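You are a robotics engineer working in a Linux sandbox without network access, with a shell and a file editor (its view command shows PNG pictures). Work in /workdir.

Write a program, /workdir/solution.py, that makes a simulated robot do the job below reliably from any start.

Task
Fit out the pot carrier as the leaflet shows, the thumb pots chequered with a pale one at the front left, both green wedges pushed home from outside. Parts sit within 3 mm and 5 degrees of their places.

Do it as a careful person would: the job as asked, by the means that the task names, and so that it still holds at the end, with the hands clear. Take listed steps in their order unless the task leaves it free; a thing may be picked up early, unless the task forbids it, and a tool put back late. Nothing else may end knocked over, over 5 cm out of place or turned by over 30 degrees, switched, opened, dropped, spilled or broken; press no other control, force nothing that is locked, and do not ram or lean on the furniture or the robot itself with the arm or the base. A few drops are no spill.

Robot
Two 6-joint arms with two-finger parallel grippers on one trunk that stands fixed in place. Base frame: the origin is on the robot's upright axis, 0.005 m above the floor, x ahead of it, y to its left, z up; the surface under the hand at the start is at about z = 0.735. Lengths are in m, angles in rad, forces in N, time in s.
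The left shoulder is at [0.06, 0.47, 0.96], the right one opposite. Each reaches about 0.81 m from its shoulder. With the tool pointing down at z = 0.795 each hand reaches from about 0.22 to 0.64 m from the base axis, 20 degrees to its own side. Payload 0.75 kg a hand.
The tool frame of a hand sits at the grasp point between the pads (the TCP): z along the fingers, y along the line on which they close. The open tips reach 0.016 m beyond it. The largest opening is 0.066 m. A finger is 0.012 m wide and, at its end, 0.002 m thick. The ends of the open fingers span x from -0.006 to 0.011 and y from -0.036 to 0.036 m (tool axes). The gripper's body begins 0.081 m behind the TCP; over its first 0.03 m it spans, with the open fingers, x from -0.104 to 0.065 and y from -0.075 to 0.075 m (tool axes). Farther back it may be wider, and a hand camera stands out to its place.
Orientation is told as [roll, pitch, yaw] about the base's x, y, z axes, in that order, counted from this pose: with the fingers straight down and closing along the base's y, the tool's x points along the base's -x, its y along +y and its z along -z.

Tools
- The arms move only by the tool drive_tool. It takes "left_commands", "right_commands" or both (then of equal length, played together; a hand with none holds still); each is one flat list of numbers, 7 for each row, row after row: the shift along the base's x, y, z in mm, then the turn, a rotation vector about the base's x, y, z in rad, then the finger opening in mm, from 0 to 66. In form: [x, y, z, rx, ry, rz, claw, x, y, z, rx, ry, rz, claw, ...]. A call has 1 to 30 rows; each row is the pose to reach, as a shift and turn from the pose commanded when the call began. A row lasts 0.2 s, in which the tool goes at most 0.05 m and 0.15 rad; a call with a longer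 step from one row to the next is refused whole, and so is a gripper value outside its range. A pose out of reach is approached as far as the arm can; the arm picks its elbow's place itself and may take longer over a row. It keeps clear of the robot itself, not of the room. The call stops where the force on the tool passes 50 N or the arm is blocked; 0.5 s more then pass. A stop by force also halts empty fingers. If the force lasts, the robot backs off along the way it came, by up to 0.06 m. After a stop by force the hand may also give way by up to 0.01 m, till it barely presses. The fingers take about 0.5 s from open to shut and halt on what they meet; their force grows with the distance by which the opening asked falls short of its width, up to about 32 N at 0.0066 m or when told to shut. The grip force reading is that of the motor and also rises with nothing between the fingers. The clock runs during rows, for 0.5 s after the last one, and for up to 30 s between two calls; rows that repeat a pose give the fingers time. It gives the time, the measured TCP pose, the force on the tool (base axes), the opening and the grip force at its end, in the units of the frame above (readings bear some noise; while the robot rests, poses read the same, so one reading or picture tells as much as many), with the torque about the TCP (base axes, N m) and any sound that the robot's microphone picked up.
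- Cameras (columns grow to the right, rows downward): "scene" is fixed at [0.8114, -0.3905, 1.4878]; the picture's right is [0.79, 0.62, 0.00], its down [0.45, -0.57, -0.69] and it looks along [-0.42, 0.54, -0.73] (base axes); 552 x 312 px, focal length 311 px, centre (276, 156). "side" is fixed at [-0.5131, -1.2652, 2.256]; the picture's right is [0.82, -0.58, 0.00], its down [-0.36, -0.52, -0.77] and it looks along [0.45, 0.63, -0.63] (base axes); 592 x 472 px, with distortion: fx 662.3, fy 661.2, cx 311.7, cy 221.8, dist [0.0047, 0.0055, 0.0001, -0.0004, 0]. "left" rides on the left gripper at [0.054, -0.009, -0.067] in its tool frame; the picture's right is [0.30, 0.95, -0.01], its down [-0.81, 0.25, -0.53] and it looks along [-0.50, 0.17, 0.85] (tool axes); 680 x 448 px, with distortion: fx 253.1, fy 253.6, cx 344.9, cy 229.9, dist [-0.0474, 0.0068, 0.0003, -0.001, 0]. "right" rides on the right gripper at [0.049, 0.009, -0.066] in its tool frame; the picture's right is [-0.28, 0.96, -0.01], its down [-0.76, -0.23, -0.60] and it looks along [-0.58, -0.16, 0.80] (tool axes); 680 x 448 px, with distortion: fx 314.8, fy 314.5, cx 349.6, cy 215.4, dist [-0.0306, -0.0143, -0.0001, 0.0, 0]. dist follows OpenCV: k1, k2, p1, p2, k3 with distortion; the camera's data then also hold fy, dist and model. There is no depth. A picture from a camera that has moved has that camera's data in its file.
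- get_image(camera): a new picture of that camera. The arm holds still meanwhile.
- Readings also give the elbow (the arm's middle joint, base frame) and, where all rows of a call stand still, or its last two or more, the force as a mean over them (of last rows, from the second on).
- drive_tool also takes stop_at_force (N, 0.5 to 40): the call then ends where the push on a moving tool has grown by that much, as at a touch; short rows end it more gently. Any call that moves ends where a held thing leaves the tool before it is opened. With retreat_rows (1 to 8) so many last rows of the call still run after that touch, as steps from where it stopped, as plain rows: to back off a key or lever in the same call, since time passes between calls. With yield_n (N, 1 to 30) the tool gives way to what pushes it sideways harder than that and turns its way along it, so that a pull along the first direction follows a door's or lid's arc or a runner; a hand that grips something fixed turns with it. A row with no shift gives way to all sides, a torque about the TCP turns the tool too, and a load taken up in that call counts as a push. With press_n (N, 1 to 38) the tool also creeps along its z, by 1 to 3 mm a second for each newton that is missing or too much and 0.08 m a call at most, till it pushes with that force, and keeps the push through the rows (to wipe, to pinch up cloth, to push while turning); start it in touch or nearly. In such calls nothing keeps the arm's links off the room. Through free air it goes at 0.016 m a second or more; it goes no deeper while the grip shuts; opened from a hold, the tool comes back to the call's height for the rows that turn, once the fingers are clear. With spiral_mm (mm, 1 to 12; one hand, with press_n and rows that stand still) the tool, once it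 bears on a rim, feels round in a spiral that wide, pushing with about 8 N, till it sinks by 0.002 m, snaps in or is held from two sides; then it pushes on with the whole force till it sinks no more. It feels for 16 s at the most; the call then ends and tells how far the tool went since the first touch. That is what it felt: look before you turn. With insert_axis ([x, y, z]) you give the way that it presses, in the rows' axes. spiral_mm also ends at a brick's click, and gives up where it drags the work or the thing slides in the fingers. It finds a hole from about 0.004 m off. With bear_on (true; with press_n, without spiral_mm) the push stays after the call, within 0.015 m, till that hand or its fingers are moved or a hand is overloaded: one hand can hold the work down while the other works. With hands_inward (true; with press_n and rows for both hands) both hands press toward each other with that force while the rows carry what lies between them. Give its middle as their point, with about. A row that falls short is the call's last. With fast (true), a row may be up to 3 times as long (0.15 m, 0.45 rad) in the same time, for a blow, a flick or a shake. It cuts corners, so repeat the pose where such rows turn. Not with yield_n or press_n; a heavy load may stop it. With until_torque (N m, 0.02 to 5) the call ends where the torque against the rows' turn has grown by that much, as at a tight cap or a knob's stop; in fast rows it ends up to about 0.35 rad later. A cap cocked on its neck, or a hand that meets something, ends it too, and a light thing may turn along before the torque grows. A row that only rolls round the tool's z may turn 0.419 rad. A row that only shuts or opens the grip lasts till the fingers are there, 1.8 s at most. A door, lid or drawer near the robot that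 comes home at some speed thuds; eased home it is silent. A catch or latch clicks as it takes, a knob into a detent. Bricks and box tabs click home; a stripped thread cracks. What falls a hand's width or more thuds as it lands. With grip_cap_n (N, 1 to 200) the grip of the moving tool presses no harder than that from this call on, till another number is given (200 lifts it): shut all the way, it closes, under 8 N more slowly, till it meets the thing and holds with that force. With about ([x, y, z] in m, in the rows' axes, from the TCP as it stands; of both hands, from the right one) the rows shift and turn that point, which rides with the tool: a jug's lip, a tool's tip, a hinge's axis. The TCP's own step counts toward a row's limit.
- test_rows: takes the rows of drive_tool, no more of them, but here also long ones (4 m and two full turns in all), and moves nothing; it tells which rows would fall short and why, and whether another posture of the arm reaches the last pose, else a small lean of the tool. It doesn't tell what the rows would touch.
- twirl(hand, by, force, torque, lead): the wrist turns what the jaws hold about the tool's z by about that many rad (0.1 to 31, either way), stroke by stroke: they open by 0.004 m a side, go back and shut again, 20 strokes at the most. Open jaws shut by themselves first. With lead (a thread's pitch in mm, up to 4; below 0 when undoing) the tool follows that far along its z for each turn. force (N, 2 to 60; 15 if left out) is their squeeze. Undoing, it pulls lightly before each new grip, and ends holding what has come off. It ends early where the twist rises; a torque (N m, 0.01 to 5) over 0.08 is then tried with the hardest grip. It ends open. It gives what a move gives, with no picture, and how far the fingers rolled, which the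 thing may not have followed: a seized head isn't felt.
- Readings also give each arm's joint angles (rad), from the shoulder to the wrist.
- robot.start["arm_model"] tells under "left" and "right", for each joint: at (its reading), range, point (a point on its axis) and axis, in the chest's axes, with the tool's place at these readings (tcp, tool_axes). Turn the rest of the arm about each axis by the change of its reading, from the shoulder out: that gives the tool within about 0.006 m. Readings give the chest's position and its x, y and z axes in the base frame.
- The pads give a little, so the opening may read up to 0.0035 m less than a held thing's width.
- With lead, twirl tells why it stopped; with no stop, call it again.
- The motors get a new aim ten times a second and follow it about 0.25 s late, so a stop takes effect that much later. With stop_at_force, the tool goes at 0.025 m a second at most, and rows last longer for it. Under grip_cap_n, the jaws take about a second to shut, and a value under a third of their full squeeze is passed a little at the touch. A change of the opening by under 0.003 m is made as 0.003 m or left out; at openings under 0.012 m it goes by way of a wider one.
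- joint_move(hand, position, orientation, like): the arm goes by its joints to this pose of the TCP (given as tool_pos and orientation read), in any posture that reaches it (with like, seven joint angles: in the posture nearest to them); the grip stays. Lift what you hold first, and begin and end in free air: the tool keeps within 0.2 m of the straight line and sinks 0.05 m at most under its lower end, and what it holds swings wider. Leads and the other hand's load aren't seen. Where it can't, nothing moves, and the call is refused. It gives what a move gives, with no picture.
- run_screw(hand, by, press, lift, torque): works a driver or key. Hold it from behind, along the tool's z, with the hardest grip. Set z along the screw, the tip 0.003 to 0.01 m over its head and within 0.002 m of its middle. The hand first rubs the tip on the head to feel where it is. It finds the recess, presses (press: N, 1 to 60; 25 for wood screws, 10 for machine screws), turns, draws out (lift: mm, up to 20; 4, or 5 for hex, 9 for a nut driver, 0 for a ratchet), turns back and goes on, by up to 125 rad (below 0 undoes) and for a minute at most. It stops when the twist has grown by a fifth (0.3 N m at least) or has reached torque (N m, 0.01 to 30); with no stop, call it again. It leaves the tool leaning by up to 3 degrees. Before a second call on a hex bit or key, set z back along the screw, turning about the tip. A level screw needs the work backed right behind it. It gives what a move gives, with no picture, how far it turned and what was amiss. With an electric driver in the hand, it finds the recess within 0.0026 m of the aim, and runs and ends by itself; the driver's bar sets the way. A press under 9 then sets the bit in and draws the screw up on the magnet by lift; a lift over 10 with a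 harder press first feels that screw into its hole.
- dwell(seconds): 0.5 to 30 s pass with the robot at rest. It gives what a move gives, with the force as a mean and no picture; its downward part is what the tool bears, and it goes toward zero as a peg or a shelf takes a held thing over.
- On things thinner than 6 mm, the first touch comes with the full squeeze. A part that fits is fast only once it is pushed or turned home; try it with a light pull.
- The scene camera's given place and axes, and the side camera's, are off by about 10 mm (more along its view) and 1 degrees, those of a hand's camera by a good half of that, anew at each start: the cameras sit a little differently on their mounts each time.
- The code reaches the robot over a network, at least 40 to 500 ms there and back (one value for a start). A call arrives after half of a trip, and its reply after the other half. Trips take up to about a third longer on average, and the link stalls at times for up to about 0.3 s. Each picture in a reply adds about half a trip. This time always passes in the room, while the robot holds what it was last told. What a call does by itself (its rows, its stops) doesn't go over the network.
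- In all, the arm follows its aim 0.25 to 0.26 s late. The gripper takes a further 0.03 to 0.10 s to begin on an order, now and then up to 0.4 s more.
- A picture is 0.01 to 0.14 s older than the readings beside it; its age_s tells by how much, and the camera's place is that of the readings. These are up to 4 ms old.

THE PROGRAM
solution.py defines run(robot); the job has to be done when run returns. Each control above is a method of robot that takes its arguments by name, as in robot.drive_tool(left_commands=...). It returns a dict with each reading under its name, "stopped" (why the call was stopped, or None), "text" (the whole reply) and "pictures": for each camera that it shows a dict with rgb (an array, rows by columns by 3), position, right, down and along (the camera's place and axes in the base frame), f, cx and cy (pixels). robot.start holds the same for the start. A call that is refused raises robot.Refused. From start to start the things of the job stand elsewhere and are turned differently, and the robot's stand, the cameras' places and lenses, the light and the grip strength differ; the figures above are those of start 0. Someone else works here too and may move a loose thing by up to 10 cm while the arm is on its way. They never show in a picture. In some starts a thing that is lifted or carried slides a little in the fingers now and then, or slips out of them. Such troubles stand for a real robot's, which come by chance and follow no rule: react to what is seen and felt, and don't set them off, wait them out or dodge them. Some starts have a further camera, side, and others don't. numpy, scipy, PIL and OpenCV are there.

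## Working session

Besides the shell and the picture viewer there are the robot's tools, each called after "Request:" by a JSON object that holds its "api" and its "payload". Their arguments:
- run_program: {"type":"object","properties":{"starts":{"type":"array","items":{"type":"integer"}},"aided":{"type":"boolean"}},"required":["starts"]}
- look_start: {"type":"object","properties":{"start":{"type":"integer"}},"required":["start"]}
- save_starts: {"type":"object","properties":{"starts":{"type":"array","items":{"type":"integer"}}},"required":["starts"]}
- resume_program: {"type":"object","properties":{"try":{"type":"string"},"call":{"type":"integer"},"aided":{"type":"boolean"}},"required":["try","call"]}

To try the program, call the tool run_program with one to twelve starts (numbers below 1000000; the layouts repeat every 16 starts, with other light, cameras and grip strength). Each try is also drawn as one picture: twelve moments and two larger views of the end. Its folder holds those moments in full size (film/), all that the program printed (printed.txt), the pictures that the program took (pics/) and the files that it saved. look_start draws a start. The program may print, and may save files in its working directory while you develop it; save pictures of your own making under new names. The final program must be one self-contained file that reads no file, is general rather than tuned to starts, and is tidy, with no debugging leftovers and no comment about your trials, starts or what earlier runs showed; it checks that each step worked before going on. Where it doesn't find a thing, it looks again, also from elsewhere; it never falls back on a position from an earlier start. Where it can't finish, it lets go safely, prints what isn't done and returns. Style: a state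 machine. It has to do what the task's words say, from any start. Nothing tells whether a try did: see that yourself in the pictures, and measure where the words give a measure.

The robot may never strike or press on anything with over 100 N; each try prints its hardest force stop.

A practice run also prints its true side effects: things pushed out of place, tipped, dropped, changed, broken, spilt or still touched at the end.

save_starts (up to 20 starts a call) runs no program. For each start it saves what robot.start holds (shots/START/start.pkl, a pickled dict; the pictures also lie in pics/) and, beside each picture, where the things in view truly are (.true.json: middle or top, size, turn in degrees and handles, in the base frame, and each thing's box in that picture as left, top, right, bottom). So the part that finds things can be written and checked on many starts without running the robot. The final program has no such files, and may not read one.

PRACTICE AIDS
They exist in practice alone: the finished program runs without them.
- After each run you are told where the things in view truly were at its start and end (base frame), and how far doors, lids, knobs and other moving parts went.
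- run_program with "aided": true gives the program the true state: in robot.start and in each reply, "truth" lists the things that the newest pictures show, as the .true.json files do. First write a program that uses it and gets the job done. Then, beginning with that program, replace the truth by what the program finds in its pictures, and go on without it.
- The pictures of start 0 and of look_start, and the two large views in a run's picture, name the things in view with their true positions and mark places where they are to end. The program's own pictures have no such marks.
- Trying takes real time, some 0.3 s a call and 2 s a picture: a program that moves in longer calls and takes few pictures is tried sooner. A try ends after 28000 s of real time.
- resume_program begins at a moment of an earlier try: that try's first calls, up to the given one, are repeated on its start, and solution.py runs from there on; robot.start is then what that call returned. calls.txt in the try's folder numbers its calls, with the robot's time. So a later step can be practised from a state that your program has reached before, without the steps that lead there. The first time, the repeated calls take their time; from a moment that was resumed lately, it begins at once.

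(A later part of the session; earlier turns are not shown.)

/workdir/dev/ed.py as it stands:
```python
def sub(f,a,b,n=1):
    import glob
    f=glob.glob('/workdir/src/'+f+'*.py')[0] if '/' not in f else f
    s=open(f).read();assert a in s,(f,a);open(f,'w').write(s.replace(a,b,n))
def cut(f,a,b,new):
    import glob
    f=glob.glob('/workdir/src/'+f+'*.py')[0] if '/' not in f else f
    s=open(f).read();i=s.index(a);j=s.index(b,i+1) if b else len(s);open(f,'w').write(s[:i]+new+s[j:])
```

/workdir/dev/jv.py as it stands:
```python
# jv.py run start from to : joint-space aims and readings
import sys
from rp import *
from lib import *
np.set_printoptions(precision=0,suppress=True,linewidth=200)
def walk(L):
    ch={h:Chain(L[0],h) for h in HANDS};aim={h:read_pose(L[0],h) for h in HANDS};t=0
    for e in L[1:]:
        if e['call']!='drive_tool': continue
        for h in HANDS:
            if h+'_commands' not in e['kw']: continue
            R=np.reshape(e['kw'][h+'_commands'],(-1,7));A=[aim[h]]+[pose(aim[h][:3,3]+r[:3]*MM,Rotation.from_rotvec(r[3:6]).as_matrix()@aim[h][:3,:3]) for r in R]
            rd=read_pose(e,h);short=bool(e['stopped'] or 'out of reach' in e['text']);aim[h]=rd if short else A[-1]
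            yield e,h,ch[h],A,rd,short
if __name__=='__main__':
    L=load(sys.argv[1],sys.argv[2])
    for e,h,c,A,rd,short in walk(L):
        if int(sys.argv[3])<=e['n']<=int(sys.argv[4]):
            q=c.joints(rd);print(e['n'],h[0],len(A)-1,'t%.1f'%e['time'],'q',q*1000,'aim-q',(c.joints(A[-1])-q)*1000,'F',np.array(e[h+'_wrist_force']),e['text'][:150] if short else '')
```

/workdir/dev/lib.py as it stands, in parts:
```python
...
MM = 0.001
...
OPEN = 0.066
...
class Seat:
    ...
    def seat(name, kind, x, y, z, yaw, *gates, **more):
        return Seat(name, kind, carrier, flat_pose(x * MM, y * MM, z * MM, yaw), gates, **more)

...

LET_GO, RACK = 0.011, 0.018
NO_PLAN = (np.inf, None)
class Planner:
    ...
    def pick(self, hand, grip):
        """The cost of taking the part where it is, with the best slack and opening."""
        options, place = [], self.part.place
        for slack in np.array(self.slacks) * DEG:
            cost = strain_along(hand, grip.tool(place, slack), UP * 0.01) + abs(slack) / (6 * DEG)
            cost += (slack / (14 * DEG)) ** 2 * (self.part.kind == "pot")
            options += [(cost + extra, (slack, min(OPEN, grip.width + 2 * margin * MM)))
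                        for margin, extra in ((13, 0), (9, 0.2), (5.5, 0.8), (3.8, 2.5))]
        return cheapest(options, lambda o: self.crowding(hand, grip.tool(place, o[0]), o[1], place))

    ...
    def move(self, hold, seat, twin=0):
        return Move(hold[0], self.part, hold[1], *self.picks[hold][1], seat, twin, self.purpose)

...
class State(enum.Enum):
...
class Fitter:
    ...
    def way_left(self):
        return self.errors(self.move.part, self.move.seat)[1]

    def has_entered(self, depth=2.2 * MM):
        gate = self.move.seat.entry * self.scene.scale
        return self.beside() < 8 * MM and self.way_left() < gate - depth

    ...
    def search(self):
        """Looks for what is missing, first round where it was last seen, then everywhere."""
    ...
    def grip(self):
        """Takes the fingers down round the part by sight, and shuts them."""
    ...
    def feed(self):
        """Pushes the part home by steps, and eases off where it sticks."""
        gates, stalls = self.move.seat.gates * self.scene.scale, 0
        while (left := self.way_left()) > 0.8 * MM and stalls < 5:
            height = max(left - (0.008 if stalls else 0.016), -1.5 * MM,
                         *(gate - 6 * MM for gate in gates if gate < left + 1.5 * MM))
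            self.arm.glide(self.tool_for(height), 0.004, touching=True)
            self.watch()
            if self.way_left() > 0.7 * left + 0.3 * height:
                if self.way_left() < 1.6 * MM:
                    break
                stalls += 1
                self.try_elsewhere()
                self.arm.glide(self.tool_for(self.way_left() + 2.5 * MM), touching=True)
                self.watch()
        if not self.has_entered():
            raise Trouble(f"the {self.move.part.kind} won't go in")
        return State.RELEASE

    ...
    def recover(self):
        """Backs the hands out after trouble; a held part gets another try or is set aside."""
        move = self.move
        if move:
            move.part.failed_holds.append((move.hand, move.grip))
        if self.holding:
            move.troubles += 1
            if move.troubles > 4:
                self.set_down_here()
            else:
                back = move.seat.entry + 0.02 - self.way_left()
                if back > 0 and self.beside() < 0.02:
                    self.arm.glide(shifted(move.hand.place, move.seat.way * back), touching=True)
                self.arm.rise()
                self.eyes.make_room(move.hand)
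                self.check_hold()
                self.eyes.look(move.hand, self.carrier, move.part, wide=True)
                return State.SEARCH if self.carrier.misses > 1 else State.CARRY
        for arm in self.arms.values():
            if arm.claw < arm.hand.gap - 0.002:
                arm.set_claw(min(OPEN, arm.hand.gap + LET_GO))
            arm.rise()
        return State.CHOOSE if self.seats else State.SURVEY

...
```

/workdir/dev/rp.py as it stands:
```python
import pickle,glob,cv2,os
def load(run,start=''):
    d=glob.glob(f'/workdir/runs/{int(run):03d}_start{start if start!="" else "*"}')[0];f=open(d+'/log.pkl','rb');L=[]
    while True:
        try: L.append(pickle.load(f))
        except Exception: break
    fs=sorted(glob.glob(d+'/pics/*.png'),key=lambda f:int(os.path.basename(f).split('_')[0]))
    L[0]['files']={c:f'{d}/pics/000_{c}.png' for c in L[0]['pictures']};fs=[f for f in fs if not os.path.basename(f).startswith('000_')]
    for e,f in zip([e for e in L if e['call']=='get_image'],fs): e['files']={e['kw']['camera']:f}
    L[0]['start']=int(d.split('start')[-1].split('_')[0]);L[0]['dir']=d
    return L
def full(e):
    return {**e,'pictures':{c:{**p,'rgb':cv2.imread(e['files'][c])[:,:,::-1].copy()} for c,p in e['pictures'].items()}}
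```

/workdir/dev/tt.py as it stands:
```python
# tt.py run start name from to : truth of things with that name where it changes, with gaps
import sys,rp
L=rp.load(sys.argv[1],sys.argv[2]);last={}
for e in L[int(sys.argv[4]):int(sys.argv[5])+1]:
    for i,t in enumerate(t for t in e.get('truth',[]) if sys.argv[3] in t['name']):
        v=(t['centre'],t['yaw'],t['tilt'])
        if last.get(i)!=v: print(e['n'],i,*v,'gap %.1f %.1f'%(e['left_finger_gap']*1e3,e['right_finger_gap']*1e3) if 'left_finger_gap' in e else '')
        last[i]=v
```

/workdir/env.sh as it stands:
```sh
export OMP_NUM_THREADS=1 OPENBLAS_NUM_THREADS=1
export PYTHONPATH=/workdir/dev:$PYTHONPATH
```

```bash
cd /workdir/dev && . ../env.sh && python3 ov.py 24 97 955,956,983,999,1002,1003 2 3 wedge; python3 jv.py 24 97 948 1008 | cut -c1-170; python3 tt.py 024 97 "pot carrier" 995 1035
```

```text
948 l 2 t1726.2 q [   14.   551.  1513.  -687.  1228. -1287.] aim-q [  4.   9.  -1. -22.  -3.  15.] F [3. 1. 1.] 
951 l 10 t1730.2 q [   11.   515.  1620.  -812.  1116. -1161.] aim-q [ -2.  -7.  -7. -29.   7.  25.] F [6. 2. 0.] 
954 l 5 t1733.1 q [    5.   520.  1620.  -836.  1105. -1159.] aim-q [-10.  19.  -9. -27.   5.  29.] F [-1.  2.  5.] 
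957 l 2 t1735.5 q [   -1.   524.  1602.  -810.  1117. -1168.] aim-q [  6.  20. -22.  -3.  13.  20.] F [-5. -1.  5.] 
960 l 4 t1738.5 q [   -2.   529.  1596.  -819.  1116. -1163.] aim-q [-10.  18.  -7. -27.  -1.  28.] F [-5.  2.  6.] 
963 l 2 t1740.8 q [   -5.   525.  1601.  -816.  1105. -1168.] aim-q [ 13. -13.   0. -20.  -4.  23.] F [ 5. -2.  1.] 
966 l 4 t1743.5 q [   -8.   526.  1606.  -834.  1089. -1165.] aim-q [ -5.  14.  -2. -33.   3.  31.] F [1. 2. 3.] 
969 l 2 t1745.8 q [   -6.   536.  1588.  -830.  1111. -1166.] aim-q [ 10.  20. -17. -12.   5.  30.] F [-6. -1.  4.] 
972 l 4 t1748.8 q [   -9.   538.  1589.  -843.  1099. -1165.] aim-q [ -8.  22. -13. -26.   4.  30.] F [-4.  3.  6.] 
975 l 2 t1751.2 q [   -8.   559.  1552.  -827.  1137. -1164.] aim-q [  9.  18. -16. -10.   4.  32.] F [-5. -1.  4.] 
978 l 4 t1754.0 q [  -10.   559.  1551.  -828.  1130. -1168.] aim-q [-14.  23. -20. -17.   3.  15.] F [-5.  3.  7.] 
981 l 2 t1756.3 q [  -13.   549.  1564.  -825.  1113. -1172.] aim-q [  9.  -9.  -8. -14.   6.  20.] F [ 7. -1. -1.] 
984 l 2 t1758.6 q [  -13.   548.  1566.  -826.  1111. -1174.] aim-q [  4.   4.  -8. -19.   3.  21.] F [3. 1. 4.] 
985 l 4 t1760.4 q [  -13.   547.  1566.  -832.  1106. -1181.] aim-q [  4.   5.  -8. -13.   8.  28.] F [ 4. -0.  2.] 
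986 l 5 t1762.2 q [  -13.   481.  1540.  -793.  1164. -1272.] aim-q [  4.  -7. -26. -19.  16.  20.] F [-0.  0. -2.] 
989 r 26 t1769.3 q [ 308. -406. 2035.  -20. 1457.  266.] aim-q [ -5. -14.  40.  -9. -48.  15.] F [3. 1. 1.] 
990 l 16 t1773.5 q [ -419.   407.  1337.   142.  1391. -1208.] aim-q [  5. -13. -26.  -0.   8.   8.] F [-0. -0. -3.] 
992 l 9 t1776.8 q [-396.  154. 1758.  227.  916. -584.] aim-q [  2. -12.  -4.   3.  -1.   5.] F [ 6. -3. -0.] 
994 l 16 t1781.6 q [-307.  573. 1179.   20. 1449. 1222.] aim-q [ -1.   1.  -8.  11. -16.  -1.] F [-6.  2. -1.] 
996 l 4 t1783.8 q [-335.  534. 1284.   85. 1306. 1153.] aim-q [-10. -29.  15.  28. -27. -18.] F [ 8. -2. -1.] 
998 l 6 t1786.3 q [-335.  569. 1336.   98. 1222. 1147.] aim-q [ -9.   4.   7.  26. -21. -19.] F [ 1. -0.  2.] 
1000 l 4 t1793.2 q [-335.  569. 1338.   97. 1220. 1144.] aim-q [ -9.   3.   6.  27. -20. -16.] F [ 3. -1.  5.] 
1001 r 25 t1799.1 q [ 746.  744.  882.  574.  854. -861.] aim-q [ -2. -16.  51.  43. -54. -35.] F [1. 1. 2.] 
1004 l 5 t1802.0 q [-272.  538. 1391.   98. 1193. 1215.] aim-q [  3. -29.  15.  23. -27. -13.] F [ 8. -3. -1.] 
1005 l 3 t1803.3 q [-274.  499. 1316.  100. 1325. 1227.] aim-q [ -5. -38. -10.  18. -14. -15.] F [ 1. -1. -7.] 
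1006 r 26 t1809.3 q [ 300. -383. 2018.   29. 1476.  230.] aim-q [ -6. -17.  42. -11. -46.  14.] F [3. 1. 2.] 
1008 l 2 t1811.4 q [-282.  490. 1317.  133. 1319. 1326.] aim-q [ -5. -40.   4.  23. -33. -10.] F [ 6. -2. -4.] 
995 0 [0.531, 0.173, 0.811] -91.0 0 
1000 0 [0.533, 0.173, 0.811] -92.0 0 gap 22.1 65.8
1004 0 [0.533, 0.206, 0.811] -92.0 0 gap 22.1 65.8
1005 0 [0.532, 0.217, 0.83] -91.0 8 gap 18.5 65.8
1008 0 [0.532, 0.22, 0.832] -91.0 9 gap 18.5 65.8
1010 0 [0.561, 0.154, 0.846] -33.0 16 gap 18.2 65.8
1011 0 [0.561, 0.154, 0.846] -33.0 17 
1012 0 [0.56, 0.154, 0.845] 15.0 16 gap 17.9 65.8
1013 0 [0.561, 0.154, 0.845] 15.0 16 
1015 0 [0.572, 0.14, 0.87] -82.0 36 gap 17.9 65.8
1017 0 [0.504, 0.178, 0.86] -43.0 25 gap 17.9 65.8
1019 0 [0.512, 0.142, 0.853] 13.0 20 gap 17.9 65.8
1020 0 [0.51, 0.142, 0.811] 14.0 0 
```

View /workdir/v/a.png

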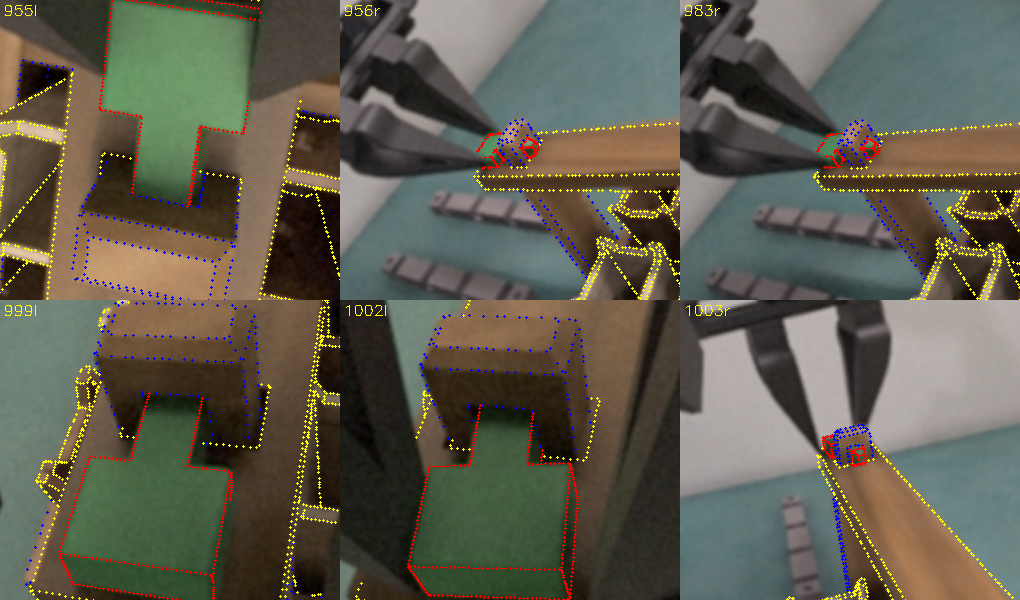

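```bash
cd /workdir/dev && . ../env.sh && cat > feed3.py <<'E'
import re,glob,sys,numpy as np
for f in sorted(sum([glob.glob(f'/workdir/runs/{int(r):03d}_*/trace.txt') for r in sys.argv[1:]],[])):
    L=open(f).read().split('\n');o=''
    for i,l in enumerate(L):
        w=l.split()
        if len(w)>1 and w[1]=='FEED' and re.search(r' we[lr!0-9][^ ]* \[',L[i-1]):
            X=[];C=[]
            for x in [L[i-1]]+L[i+1:]:
                if x.split()[1].isupper(): break
                m=re.search(r' we[lr!0-9][^ ]* \[([^|]*)\|',x)
                if m: X.append(-float(m[1].split()[0]));C.append(np.array(x.split()[-3:-1],float))
            o+=' | '+' '.join('%.0f'%v for v in X)+' (c%.0f)'%np.linalg.norm(C[-1]-C[0])
    if o: print(f.split('/')[-2][4:],o)
E
python3 feed3.py 18 19 22 23 24; grep -A14 "PICK handle" ../runs/024_start97/trace.txt | tail -1 >/dev/null; awk '/PICK handle/{f=1} /PICK left wedge/{f=0} f' ../runs/024_start97/trace.txt | tail -5 | cut -c1-150; awk '$1>1061' ../runs/024_start97/trace.txt | grep -E "^[0-9]+ [A-Z]" | cut -c1-100 | tail -22
```

```text
start40  | 31 23 6 0 (c1) | 29 22 9 1 1 (c1)
start41  | 29 19 4 0 (c0) | 30 19 10 3 0 (c5)
start42  | 31 20 4 0 (c0) | 31 23 10 2 0 (c1)
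start43  | 32 21 6 1 0 (c0) | 32 28 28 30 27 27 30 27 28 30 28 29 28 31 (c11) | 31 23 10 1 0 (c1)
start45  | 30 21 6 0 (c0) | 30 22 8 1 1 (c1)
start46  | 30 21 4 0 (c0) | 31 26 26 31 28 26 29 26 26 31 26 26 31 26 26 28 (c5) | 31 26 26 32 27 26 30 26 26 30 26 26 29 26 26 31 (c2) | 30 23 12 2 2 5 2 1 (c6)
start47  | 30 18 3 2 2 1 (c0) | 30 20 6 0 (c1) | 2 0 (c0)
start49  | 30 21 7 2 1 (c0) | 30 22 9 1 1 (c0) | 2 0 (c0)
start48  | 20 4 0 (c0) | 23 8 0 (c2)
start50  | 22 6 0 (c0) | 22 10 1 1 (c0)
start52  | 21 6 0 (c0) | 20 4 -1 (c0)
start53  | 22 6 0 (c0) | 22 6 0 (c1)
start54  | 22 6 0 (c0)
start55  | 20 4 0 (c0) | 20 9 0 (c3)
start60  | 22 7 0 (c1) | 23 8 1 (c0)
start80  | 22 6 0 (c0) | 22 7 1 (c0)
start81  | 21 8 0 (c0) | 21 4 -0 (c1)
start82  | 22 10 1 1 (c0) | 24 11 0 (c0)
start83  | 23 8 0 (c1) | 21 6 3 0 (c0)
start84  | 21 6 0 (c0) | 21 6 0 (c1)
start87  | 20 7 7 9 2 1 (c3) | 20 4 1 (c2)
start88  | 21 16 1 1 (c6) | 22 6 1 1 (c5)
start89  | 20 4 0 (c0) | 20 5 0 (c1)
start90  | 22 6 0 (c0) | 22 6 -0 (c0)
start91  | 23 8 0 (c0) | 23 7 0 (c0)
start92  | 21 7 1 0 (c0) | 23 7 1 (c0)
start93  | 22 7 0 (c0) | 22 6 2 1 (c2)
start94  | 21 10 1 (c0) | 22 6 1 1 (c3)
start95  | 21 8 0 (c0) | 20 6 -0 (c2)
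start100  | 21 10 0 (c0) | 20 5 1 (c0)
start101  | 23 7 1 1 (c0) | 23 9 0 (c0)
start102  | 21 5 0 (c1) | 22 4 -0 (c1)
start103  | 20 4 0 (c0) | 21 5 0 (c2)
start96  | 21 5 0 (c0) | 22 9 1 (c1)
start97  | 20 10 10 10 10 10 10 10 10 10 10 10 (c18) | 21 6 1 (c2) | 21 6 0 (c0)
889   look l cal95/95,r87/356 hal96/402,r95/420 [-0.9 0.4 0.9 | -0.4 0.2 -0.0] in[-0.5 -0.1 2.1 | 0.3 -0.5 -0.1] gap 31.6 car 530.1 182.4 -91.4
889 RELEASE cpu 186
892 CHECK cpu 186
894   look l cal90/274,r89/357 hal97/420,r95/420 [-0.7 0.2 0.4 | -0.2 0.0 0.0] car 530.1 182.4 -91.4
894 CHOOSE cpu 186
1092 CHOOSE cpu 222
1092 PICK right wedge -> table left at [0.511 0.144 0.734] x 128 tilt 0 slack 0 open 45 cpu 230
1097 GRIP cpu 231
1107 TOW cpu 231
1118 CHOOSE cpu 233
1118 PICK right wedge -> right wedge left at [0.362 0.198 0.734] x -15 tilt 0 slack 0 open 45 cpu 23
1121 GRIP cpu 233
1125 LIFT cpu 234
1127 CARRY cpu 234
1133 ENTER cpu 235
1143 FEED cpu 235
1149 RELEASE cpu 236
1152 CHECK cpu 236
1154 CHOOSE cpu 236
1154 REVIEW cpu 236
1159 NOTE closer sign [-0.3 0.2 -0.6 | -0.5 -0.3 0.1]
1165 TROUBLE the sign doesn't show in its seat
1165 RECOVER cpu 239
1166 CHOOSE cpu 239
1166 SEARCH cpu 239
1174 CHOOSE cpu 244
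1174 FINISH cpu 265
```

```bash
cd /workdir && . env.sh && python3 - <<'E'
import sys; sys.path.insert(0,'dev')
from ed import *
sub('g_','''        options, place = [], self.part.place
        for slack''','''        options, place = [], self.part.place
        on_handle = self.part.kind == "wedge" and self.part.parent.kind == "carrier"
        widest = WITHIN_HANDLE if on_handle else OPEN
        for slack''')
sub('g_','(slack, min(OPEN, grip.width + 2 * margin * MM))','(slack, min(widest, grip.width + 2 * margin * MM))')
sub('g_','LET_GO, RACK = 0.011, 0.018','LET_GO, RACK, WITHIN_HANDLE = 0.011, 0.018, 0.028')
sub('i_','''            move.troubles += 1
            if move.troubles > 4:
''','''            move.troubles += 1
            if move.seat.kind == "wedge" and move.seat.tight and self.has_entered():
                return State.RELEASE
            if move.troubles > 4:
''')
sub('i_','''"""Backs the hands out after trouble; a held part gets another try or is set aside."""''','''"""Backs the hands out after trouble; a held part gets another try or is set aside.

        A wedge is left in its slot, as it might drag the carrier along.
        """''')
sub('i_','''        while (left := self.way_left()) > 0.8 * MM and stalls < 5:''','''        most_stalls = 3 if self.move.part.kind == "wedge" else 5
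        while (left := self.way_left()) > 0.8 * MM and stalls < most_stalls:''')
E
for s in 98 99; do awk '/PICK sign/{f=1} f' runs/024_start$s/trace.txt | grep -v "moved" | sed 's/cal[0-9/,r]* //; s/cpu.*//; s/  look//; s/ car .*//' | cut -c1-150 | head -52; done
```

```text
287 PICK sign -> sign left at [0.292 0.512 0.75 ] x 0 tilt 0 slack 0 open 30 
291  l si67/258 tool[2.1 -0.7 -142.2 | 0.7 -1.1 0.6]
292 GRIP 
293  l st100/162 si90/350 tool[-1.1 2.9 -32.7 | 0.4 0.0 -0.0]
295  l st99/167 si91/362 tool[-0.4 2.4 -23.3 | -0.3 0.4 -0.3]
297  l st97/168 si90/362 tool[-0.1 1.1 -24.1 | -0.1 0.4 -0.2]
299  l st89/187 si65/362 tool[-0.2 -2.9 -1.4 | 0.2 0.4 -0.2]
301  l st94/268 si73/356 tool[0.7 -1.4 -0.4 | 0.2 0.2 -0.1]
302 LIFT 
304  l si89/242 [179.8 227.2 34.9 | 0.8 0.0 19.8] in[-0.6 -0.1 0.8 | -0.1 -0.0 -0.1] gap 2.7
304 CARRY 
307  l ca88/371 si82/242 [-0.0 0.1 165.2 | -1.5 -1.5 -0.6] in[-0.5 -0.1 0.5 | -0.0 0.3 -0.1] gap 2.7
312  l sil89/239,r98/122 [-0.5 0.5 40.8 | -0.1 0.1 -0.4] in[-0.2 -0.0 5.9 | -0.2 0.9 0.1] gap 2.7
312 ENTER 
319  l sir77/111,l85/198 [-4.4 0.3 28.7 | 0.2 5.1 0.1] in[1.3 0.0 14.0 | 0.1 5.9 -0.1] gap 2.7
319 TROUBLE the sign has slid in the fingers
319 RECOVER 
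324  l ca74/420 si90/190 [-0.0 -0.3 175.5 | -0.8 2.2 0.7] in[0.2 0.0 12.6 | 0.0 3.0 -0.2] gap 2.7
324 CARRY 
326  l ca78/420 si79/196 [0.0 1.8 174.4 | 0.3 0.3 0.3] in[0.1 0.0 12.5 | 0.0 3.0 -0.2] gap 2.7
331  l sil86/195,r85/126 [-0.1 -0.5 48.8 | 0.1 0.0 -0.7] in[0.3 -0.0 12.4 | 0.2 2.9 -0.1] gap 2.7
331 ENTER 
336  l sil87/197,r87/126 [0.0 -0.2 35.5 | 0.1 -0.4 0.0] in[0.4 -0.1 12.0 | 0.4 2.6 -0.0] gap 2.7
339  l sil93/194,r67/121 [0.5 2.3 30.1 | 0.5 1.9 0.1] in[0.6 -0.1 12.6 | 0.6 4.9 -0.1] gap 2.7
344  l sir93/126,l87/195 [-0.1 -1.3 36.4 | 0.1 -1.2 -0.3] in[0.6 -0.2 11.5 | 0.7 3.6 0.1] gap 2.7
347  l sir74/111,l80/193 [-2.6 2.6 27.7 | 0.9 5.3 0.1] in[2.7 -0.1 14.6 | 0.8 10.2 -0.1] gap 2.7
353  l sir95/125,l85/196 [2.9 -1.6 37.7 | -0.3 -3.2 -0.9] in[1.4 -0.2 11.7 | 1.0 6.8 0.2] gap 2.7
356  l sil84/195,r89/125 [2.2 -2.6 35.3 | -0.2 -0.3 -0.6] in[1.4 -0.2 11.9 | 1.2 6.5 0.2] gap 2.7
361  l sil89/195,r91/126 [1.9 -1.6 33.9 | -0.1 -0.3 -0.6] in[0.9 -0.2 11.8 | 1.3 6.2 0.3] gap 2.7
364  l sil90/192,r77/119 [2.5 0.5 30.6 | 0.2 0.4 -0.3] in[0.6 -0.3 11.9 | 1.6 7.0 0.2] gap 2.7
369  l sil88/192,r89/126 [0.3 -1.4 33.9 | -0.3 1.6 -0.2] in[0.5 -0.3 12.2 | 1.8 8.5 0.2] gap 2.7
373  l sil87/192,r92/125 [-1.0 -2.2 35.0 | -0.2 -0.8 0.1] in[0.6 -0.4 12.1 | 2.0 7.7 0.2] gap 2.7
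376  l sil89/194,r91/125 [0.8 -2.0 36.1 | -0.2 -0.4 0.1] in[0.8 -0.4 11.9 | 2.2 7.3 0.2] gap 2.7
379  l sil90/194,r40/125 [2.2 2.9 30.4 | 0.8 -0.5 0.5] in[0.7 -0.3 11.9 | 2.2 7.4 0.2] gap 2.7
386  l sil89/194,r90/125 [-1.4 -0.2 35.6 | 0.3 0.3 0.5] in[1.0 -0.4 11.7 | 2.2 7.6 0.2] gap 2.7
390  l sil87/192,r92/125 [-0.8 -0.8 34.7 | 0.3 0.3 0.5] in[1.1 -0.4 11.6 | 2.2 7.8 0.2] gap 2.7
393  l sil88/192,r80/122 [-1.1 1.1 30.5 | 0.5 0.4 0.8] in[1.0 -0.4 11.8 | 2.4 7.9 0.2] gap 2.6
396  l sil91/192,r96/125 [0.4 -1.4 36.7 | 0.4 -0.2 0.2] in[1.1 -0.4 11.5 | 2.4 7.9 0.2] gap 2.7
401  l sil88/192,r92/125 [-0.3 -1.5 34.3 | 0.1 -0.1 -0.1] in[1.1 -0.3 11.5 | 2.3 7.8 0.2] gap 2.7
404  l sil90/192,r76/119 [0.3 1.1 30.5 | 0.5 0.6 0.2] in[0.7 -0.4 11.7 | 2.5 8.5 0.1] gap 2.7
411  l sil88/191,r95/125 [-0.6 -1.5 35.3 | 0.1 0.1 -0.0] in[0.8 -0.4 11.5 | 2.5 8.5 0.1] gap 2.7
414  l sil90/191,r58/121 [1.4 1.5 30.0 | 0.8 -0.1 0.2] in[0.3 -0.3 12.2 | 2.5 8.4 0.2] gap 2.7
417  l sir76/105,l75/182 [-4.4 4.8 26.1 | 1.4 8.2 0.8] in[3.9 -0.2 15.5 | 2.5 16.8 -0.1] gap 2.7
417 TROUBLE the sign has slid in the fingers
417 RECOVER 
421  l ca83/420 si89/191 [4.4 2.5 176.9 | 1.1 -0.8 0.7] in[0.5 -0.1 13.4 | 2.5 8.4 0.1] gap 2.7
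421 CARRY 
421 NOTE aside
422 TROUBLE the left arm was stopped on its way
422 RECOVER 
422 TROUBLE the sign is not in the fingers
422 RECOVER 
287 PICK sign -> sign left at [0.303 0.489 0.74 ] x 0 tilt 30 slack 0 open 30 
292  l si86/232 tool[68.9 4.5 -118.7 | -2.5 0.7 0.8]
293 GRIP 
294  l st99/204 si89/366 tool[17.7 -1.0 -30.8 | -0.3 -0.1 -0.0]
296  l st98/252 si93/360 tool[-0.1 -1.4 -0.1 | 0.1 0.1 0.1]
298  l st99/245 si93/360 tool[-0.0 -1.3 0.2 | 0.3 -0.0 0.3]
299 LIFT 
301  l si90/166 [234.1 323.3 34.5 | 0.3 0.1 5.0] in[-0.4 -0.1 -0.4 | -0.0 0.4 -0.2] gap 3.0
301 CARRY 
304  l ca92/420 si95/162 [-2.1 6.1 150.3 | -3.0 0.6 1.3] in[-0.6 -0.1 0.1 | -0.1 0.5 -0.0] gap 3.0
308  l sil97/162,r98/110 [-4.1 9.0 61.2 | 2.3 1.3 -0.2] in[-0.5 -0.2 -0.2 | 0.1 -0.4 0.3] gap 3.0
311  l sil98/162,r93/112 [-0.2 7.6 57.9 | 1.8 0.2 -0.3] in[-0.6 -0.2 -0.2 | 0.1 -0.3 0.3] gap 3.0
314  l sil98/161,r98/112 [0.1 5.6 54.9 | 1.4 -0.1 -0.0] in[-0.6 -0.2 -0.3 | 0.2 -0.2 0.3] gap 3.0
317  l sil98/160,r97/113 [0.4 5.2 54.9 | 1.2 -0.2 -0.0] in[-0.6 -0.2 -0.3 | 0.2 -0.2 0.3] gap 3.0
317 ENTER 
324  l sil98/160,r99/109 [1.1 4.7 39.6 | 1.3 -0.1 -0.3] in[-0.6 -0.2 -0.1 | 0.3 -0.3 0.4] gap 3.0
327  l sil98/160,r99/108 [0.5 1.1 36.2 | -0.1 0.0 -0.2] in[-0.6 -0.2 -0.2 | 0.3 -0.3 0.4] gap 3.0
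333  l sil98/160,r97/108 [-0.0 6.5 42.9 | 1.7 -0.2 0.2] in[-0.6 -0.2 -0.2 | 0.4 -0.3 0.5] gap 3.0
337 TROUBLE the arm doesn't hold the sign steady
337 RECOVER 
341  l ca92/368 si97/160 [6.8 20.7 184.0 | 5.5 -1.9 0.7] in[-0.6 -0.2 -0.2 | 0.4 -0.3 0.5] gap 3.0
341 CARRY 
343  l ca93/358 si98/160 [4.5 10.1 185.7 | 3.4 -1.2 -0.0] in[-0.6 -0.2 -0.2 | 0.3 -0.3 0.5] gap 3.0
348  l sil99/160,r97/121 [-0.2 7.8 61.4 | 2.4 0.2 -0.9] in[-0.6 -0.2 -0.1 | 0.4 -0.3 0.5] gap 3.0
351  l sil98/160,r98/120 [-0.2 6.3 56.7 | 1.6 0.2 -0.1] in[-0.7 -0.2 -0.1 | 0.4 -0.4 0.5] gap 3.0
354  l sil98/160,r99/120 [0.9 6.1 55.8 | 1.3 -0.2 -0.0] in[-0.6 -0.2 -0.2 | 0.4 -0.3 0.5] gap 3.0
357  l sil98/160,r99/121 [0.9 6.3 56.5 | 1.3 -0.1 -0.1] in[-0.6 -0.2 -0.2 | 0.4 -0.4 0.6] gap 3.0
357 TROUBLE the arm doesn't bring the sign to its place
357 RECOVER 
361  l ca93/353 si98/160 [4.8 16.0 179.9 | 4.3 -1.2 0.4] in[-0.6 -0.2 -0.1 | 0.4 -0.4 0.6] gap 3.0
361 CARRY 
361 NOTE aside
363  l si94/160 [-3.8 -0.9 177.1 | -2.7 2.7 -4.1] in[-0.6 -0.2 -0.2 | 0.4 -0.4 0.6] gap 3.0
365 TROUBLE the left arm was stopped on its way
365 RECOVER 
367 TROUBLE the sign is not in the fingers
367 RECOVER 
367 CHOOSE 
367 SEARCH 
369  l 
371  l 
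373  l 
376  l 
376 CHOOSE 
376 PICK sign -> sign left at [0.34  0.386 0.737] x 0 tilt 100 slack 0 open 66 
378  l si96/175 tool[63.8 9.8 -168.6 | -0.7 -0.4 0.1]
379 GRIP 
380  l si94/420 tool[10.6 0.3 -30.1 | -1.1 0.1 0.2]
382  l si97/335 tool[-0.5 0.0 -0.4 | -1.1 -0.4 -0.1]
383 LIFT 
385  l si95/312 [-115.7 -275.7 9.0 | 68.7 47.2 55.6] in[1.0 0.1 -0.0 | 1.8 0.1 0.3] gap 58.6
385 CARRY 
```

```bash
cd /workdir && ls && wc -l src/*.py && ls dev && cat env.sh
```

```text
dev
env.sh
pics
runs
scenes
shots
snaps.pkl
solution.py
src
start0
trace.txt
v
   250 src/a_geom.py
   209 src/b_parts.py
   271 src/c_vision.py
   350 src/d_world.py
   265 src/e_search.py
   132 src/e_space.py
   188 src/f_arms.py
   461 src/g_plan.py
   158 src/h_eyes.py
   607 src/i_job.py
  2891 total
T3.pkl
Xl.npy
all_plan.sh
alltruth.py
alltruth.txt
base0.py
bias.py
build.py
car1.py
car2.py
car3.py
drift.py
drift2.py
dry.py
e1.py
ed.py
ent.py
feed2.py
feed3.py
feeds.py
fing1.py
fing2.py
fing3.py
fv.py
grip1.py
grip2.py
gripviews.pkl
hooks.py
hopsd.py
jv.py
kin1.py
ld.py
lib.py
mfit.py
mont.py
ov.py
own.py
parts1.py
plot.py
pot1.py
pot2.py
rec.py
rel.py
replay.py
rp.py
score.py
skip.py
slack.py
slides.py
sol_018.py
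src_before_handover
src_run023
t_best.py
t_car.py
t_ekf.py
t_face.py
t_fall.py
t_fall2.py
t_find.py
t_fing.py
t_force.py
t_fric.py
t_grip.py
t_grip2.py
t_grip3.py
t_ik.py
t_ik2.py
t_ik3.py
t_mask.py
t_met.py
t_met2.py
t_miss.py
t_one.py
t_ov.py
t_plan.py
t_play.py
t_scenes.py
t_shade.py
t_show.py
t_sign.py
t_sign2.py
t_stand.py
t_sup.py
t_wall.py
t_way.py
t_x.py
t_y.py
top.py
tr.py
tt.py
tv.py
v4.py
why.py
x_body.py
x_creep.py
x_dip.py
x_drop.py
x_hop.py
x_survey.py
xr.npy
export OMP_NUM_THREADS=1 OPENBLAS_NUM_THREADS=1
export PYTHONPATH=/workdir/dev:$PYTHONPATH
```

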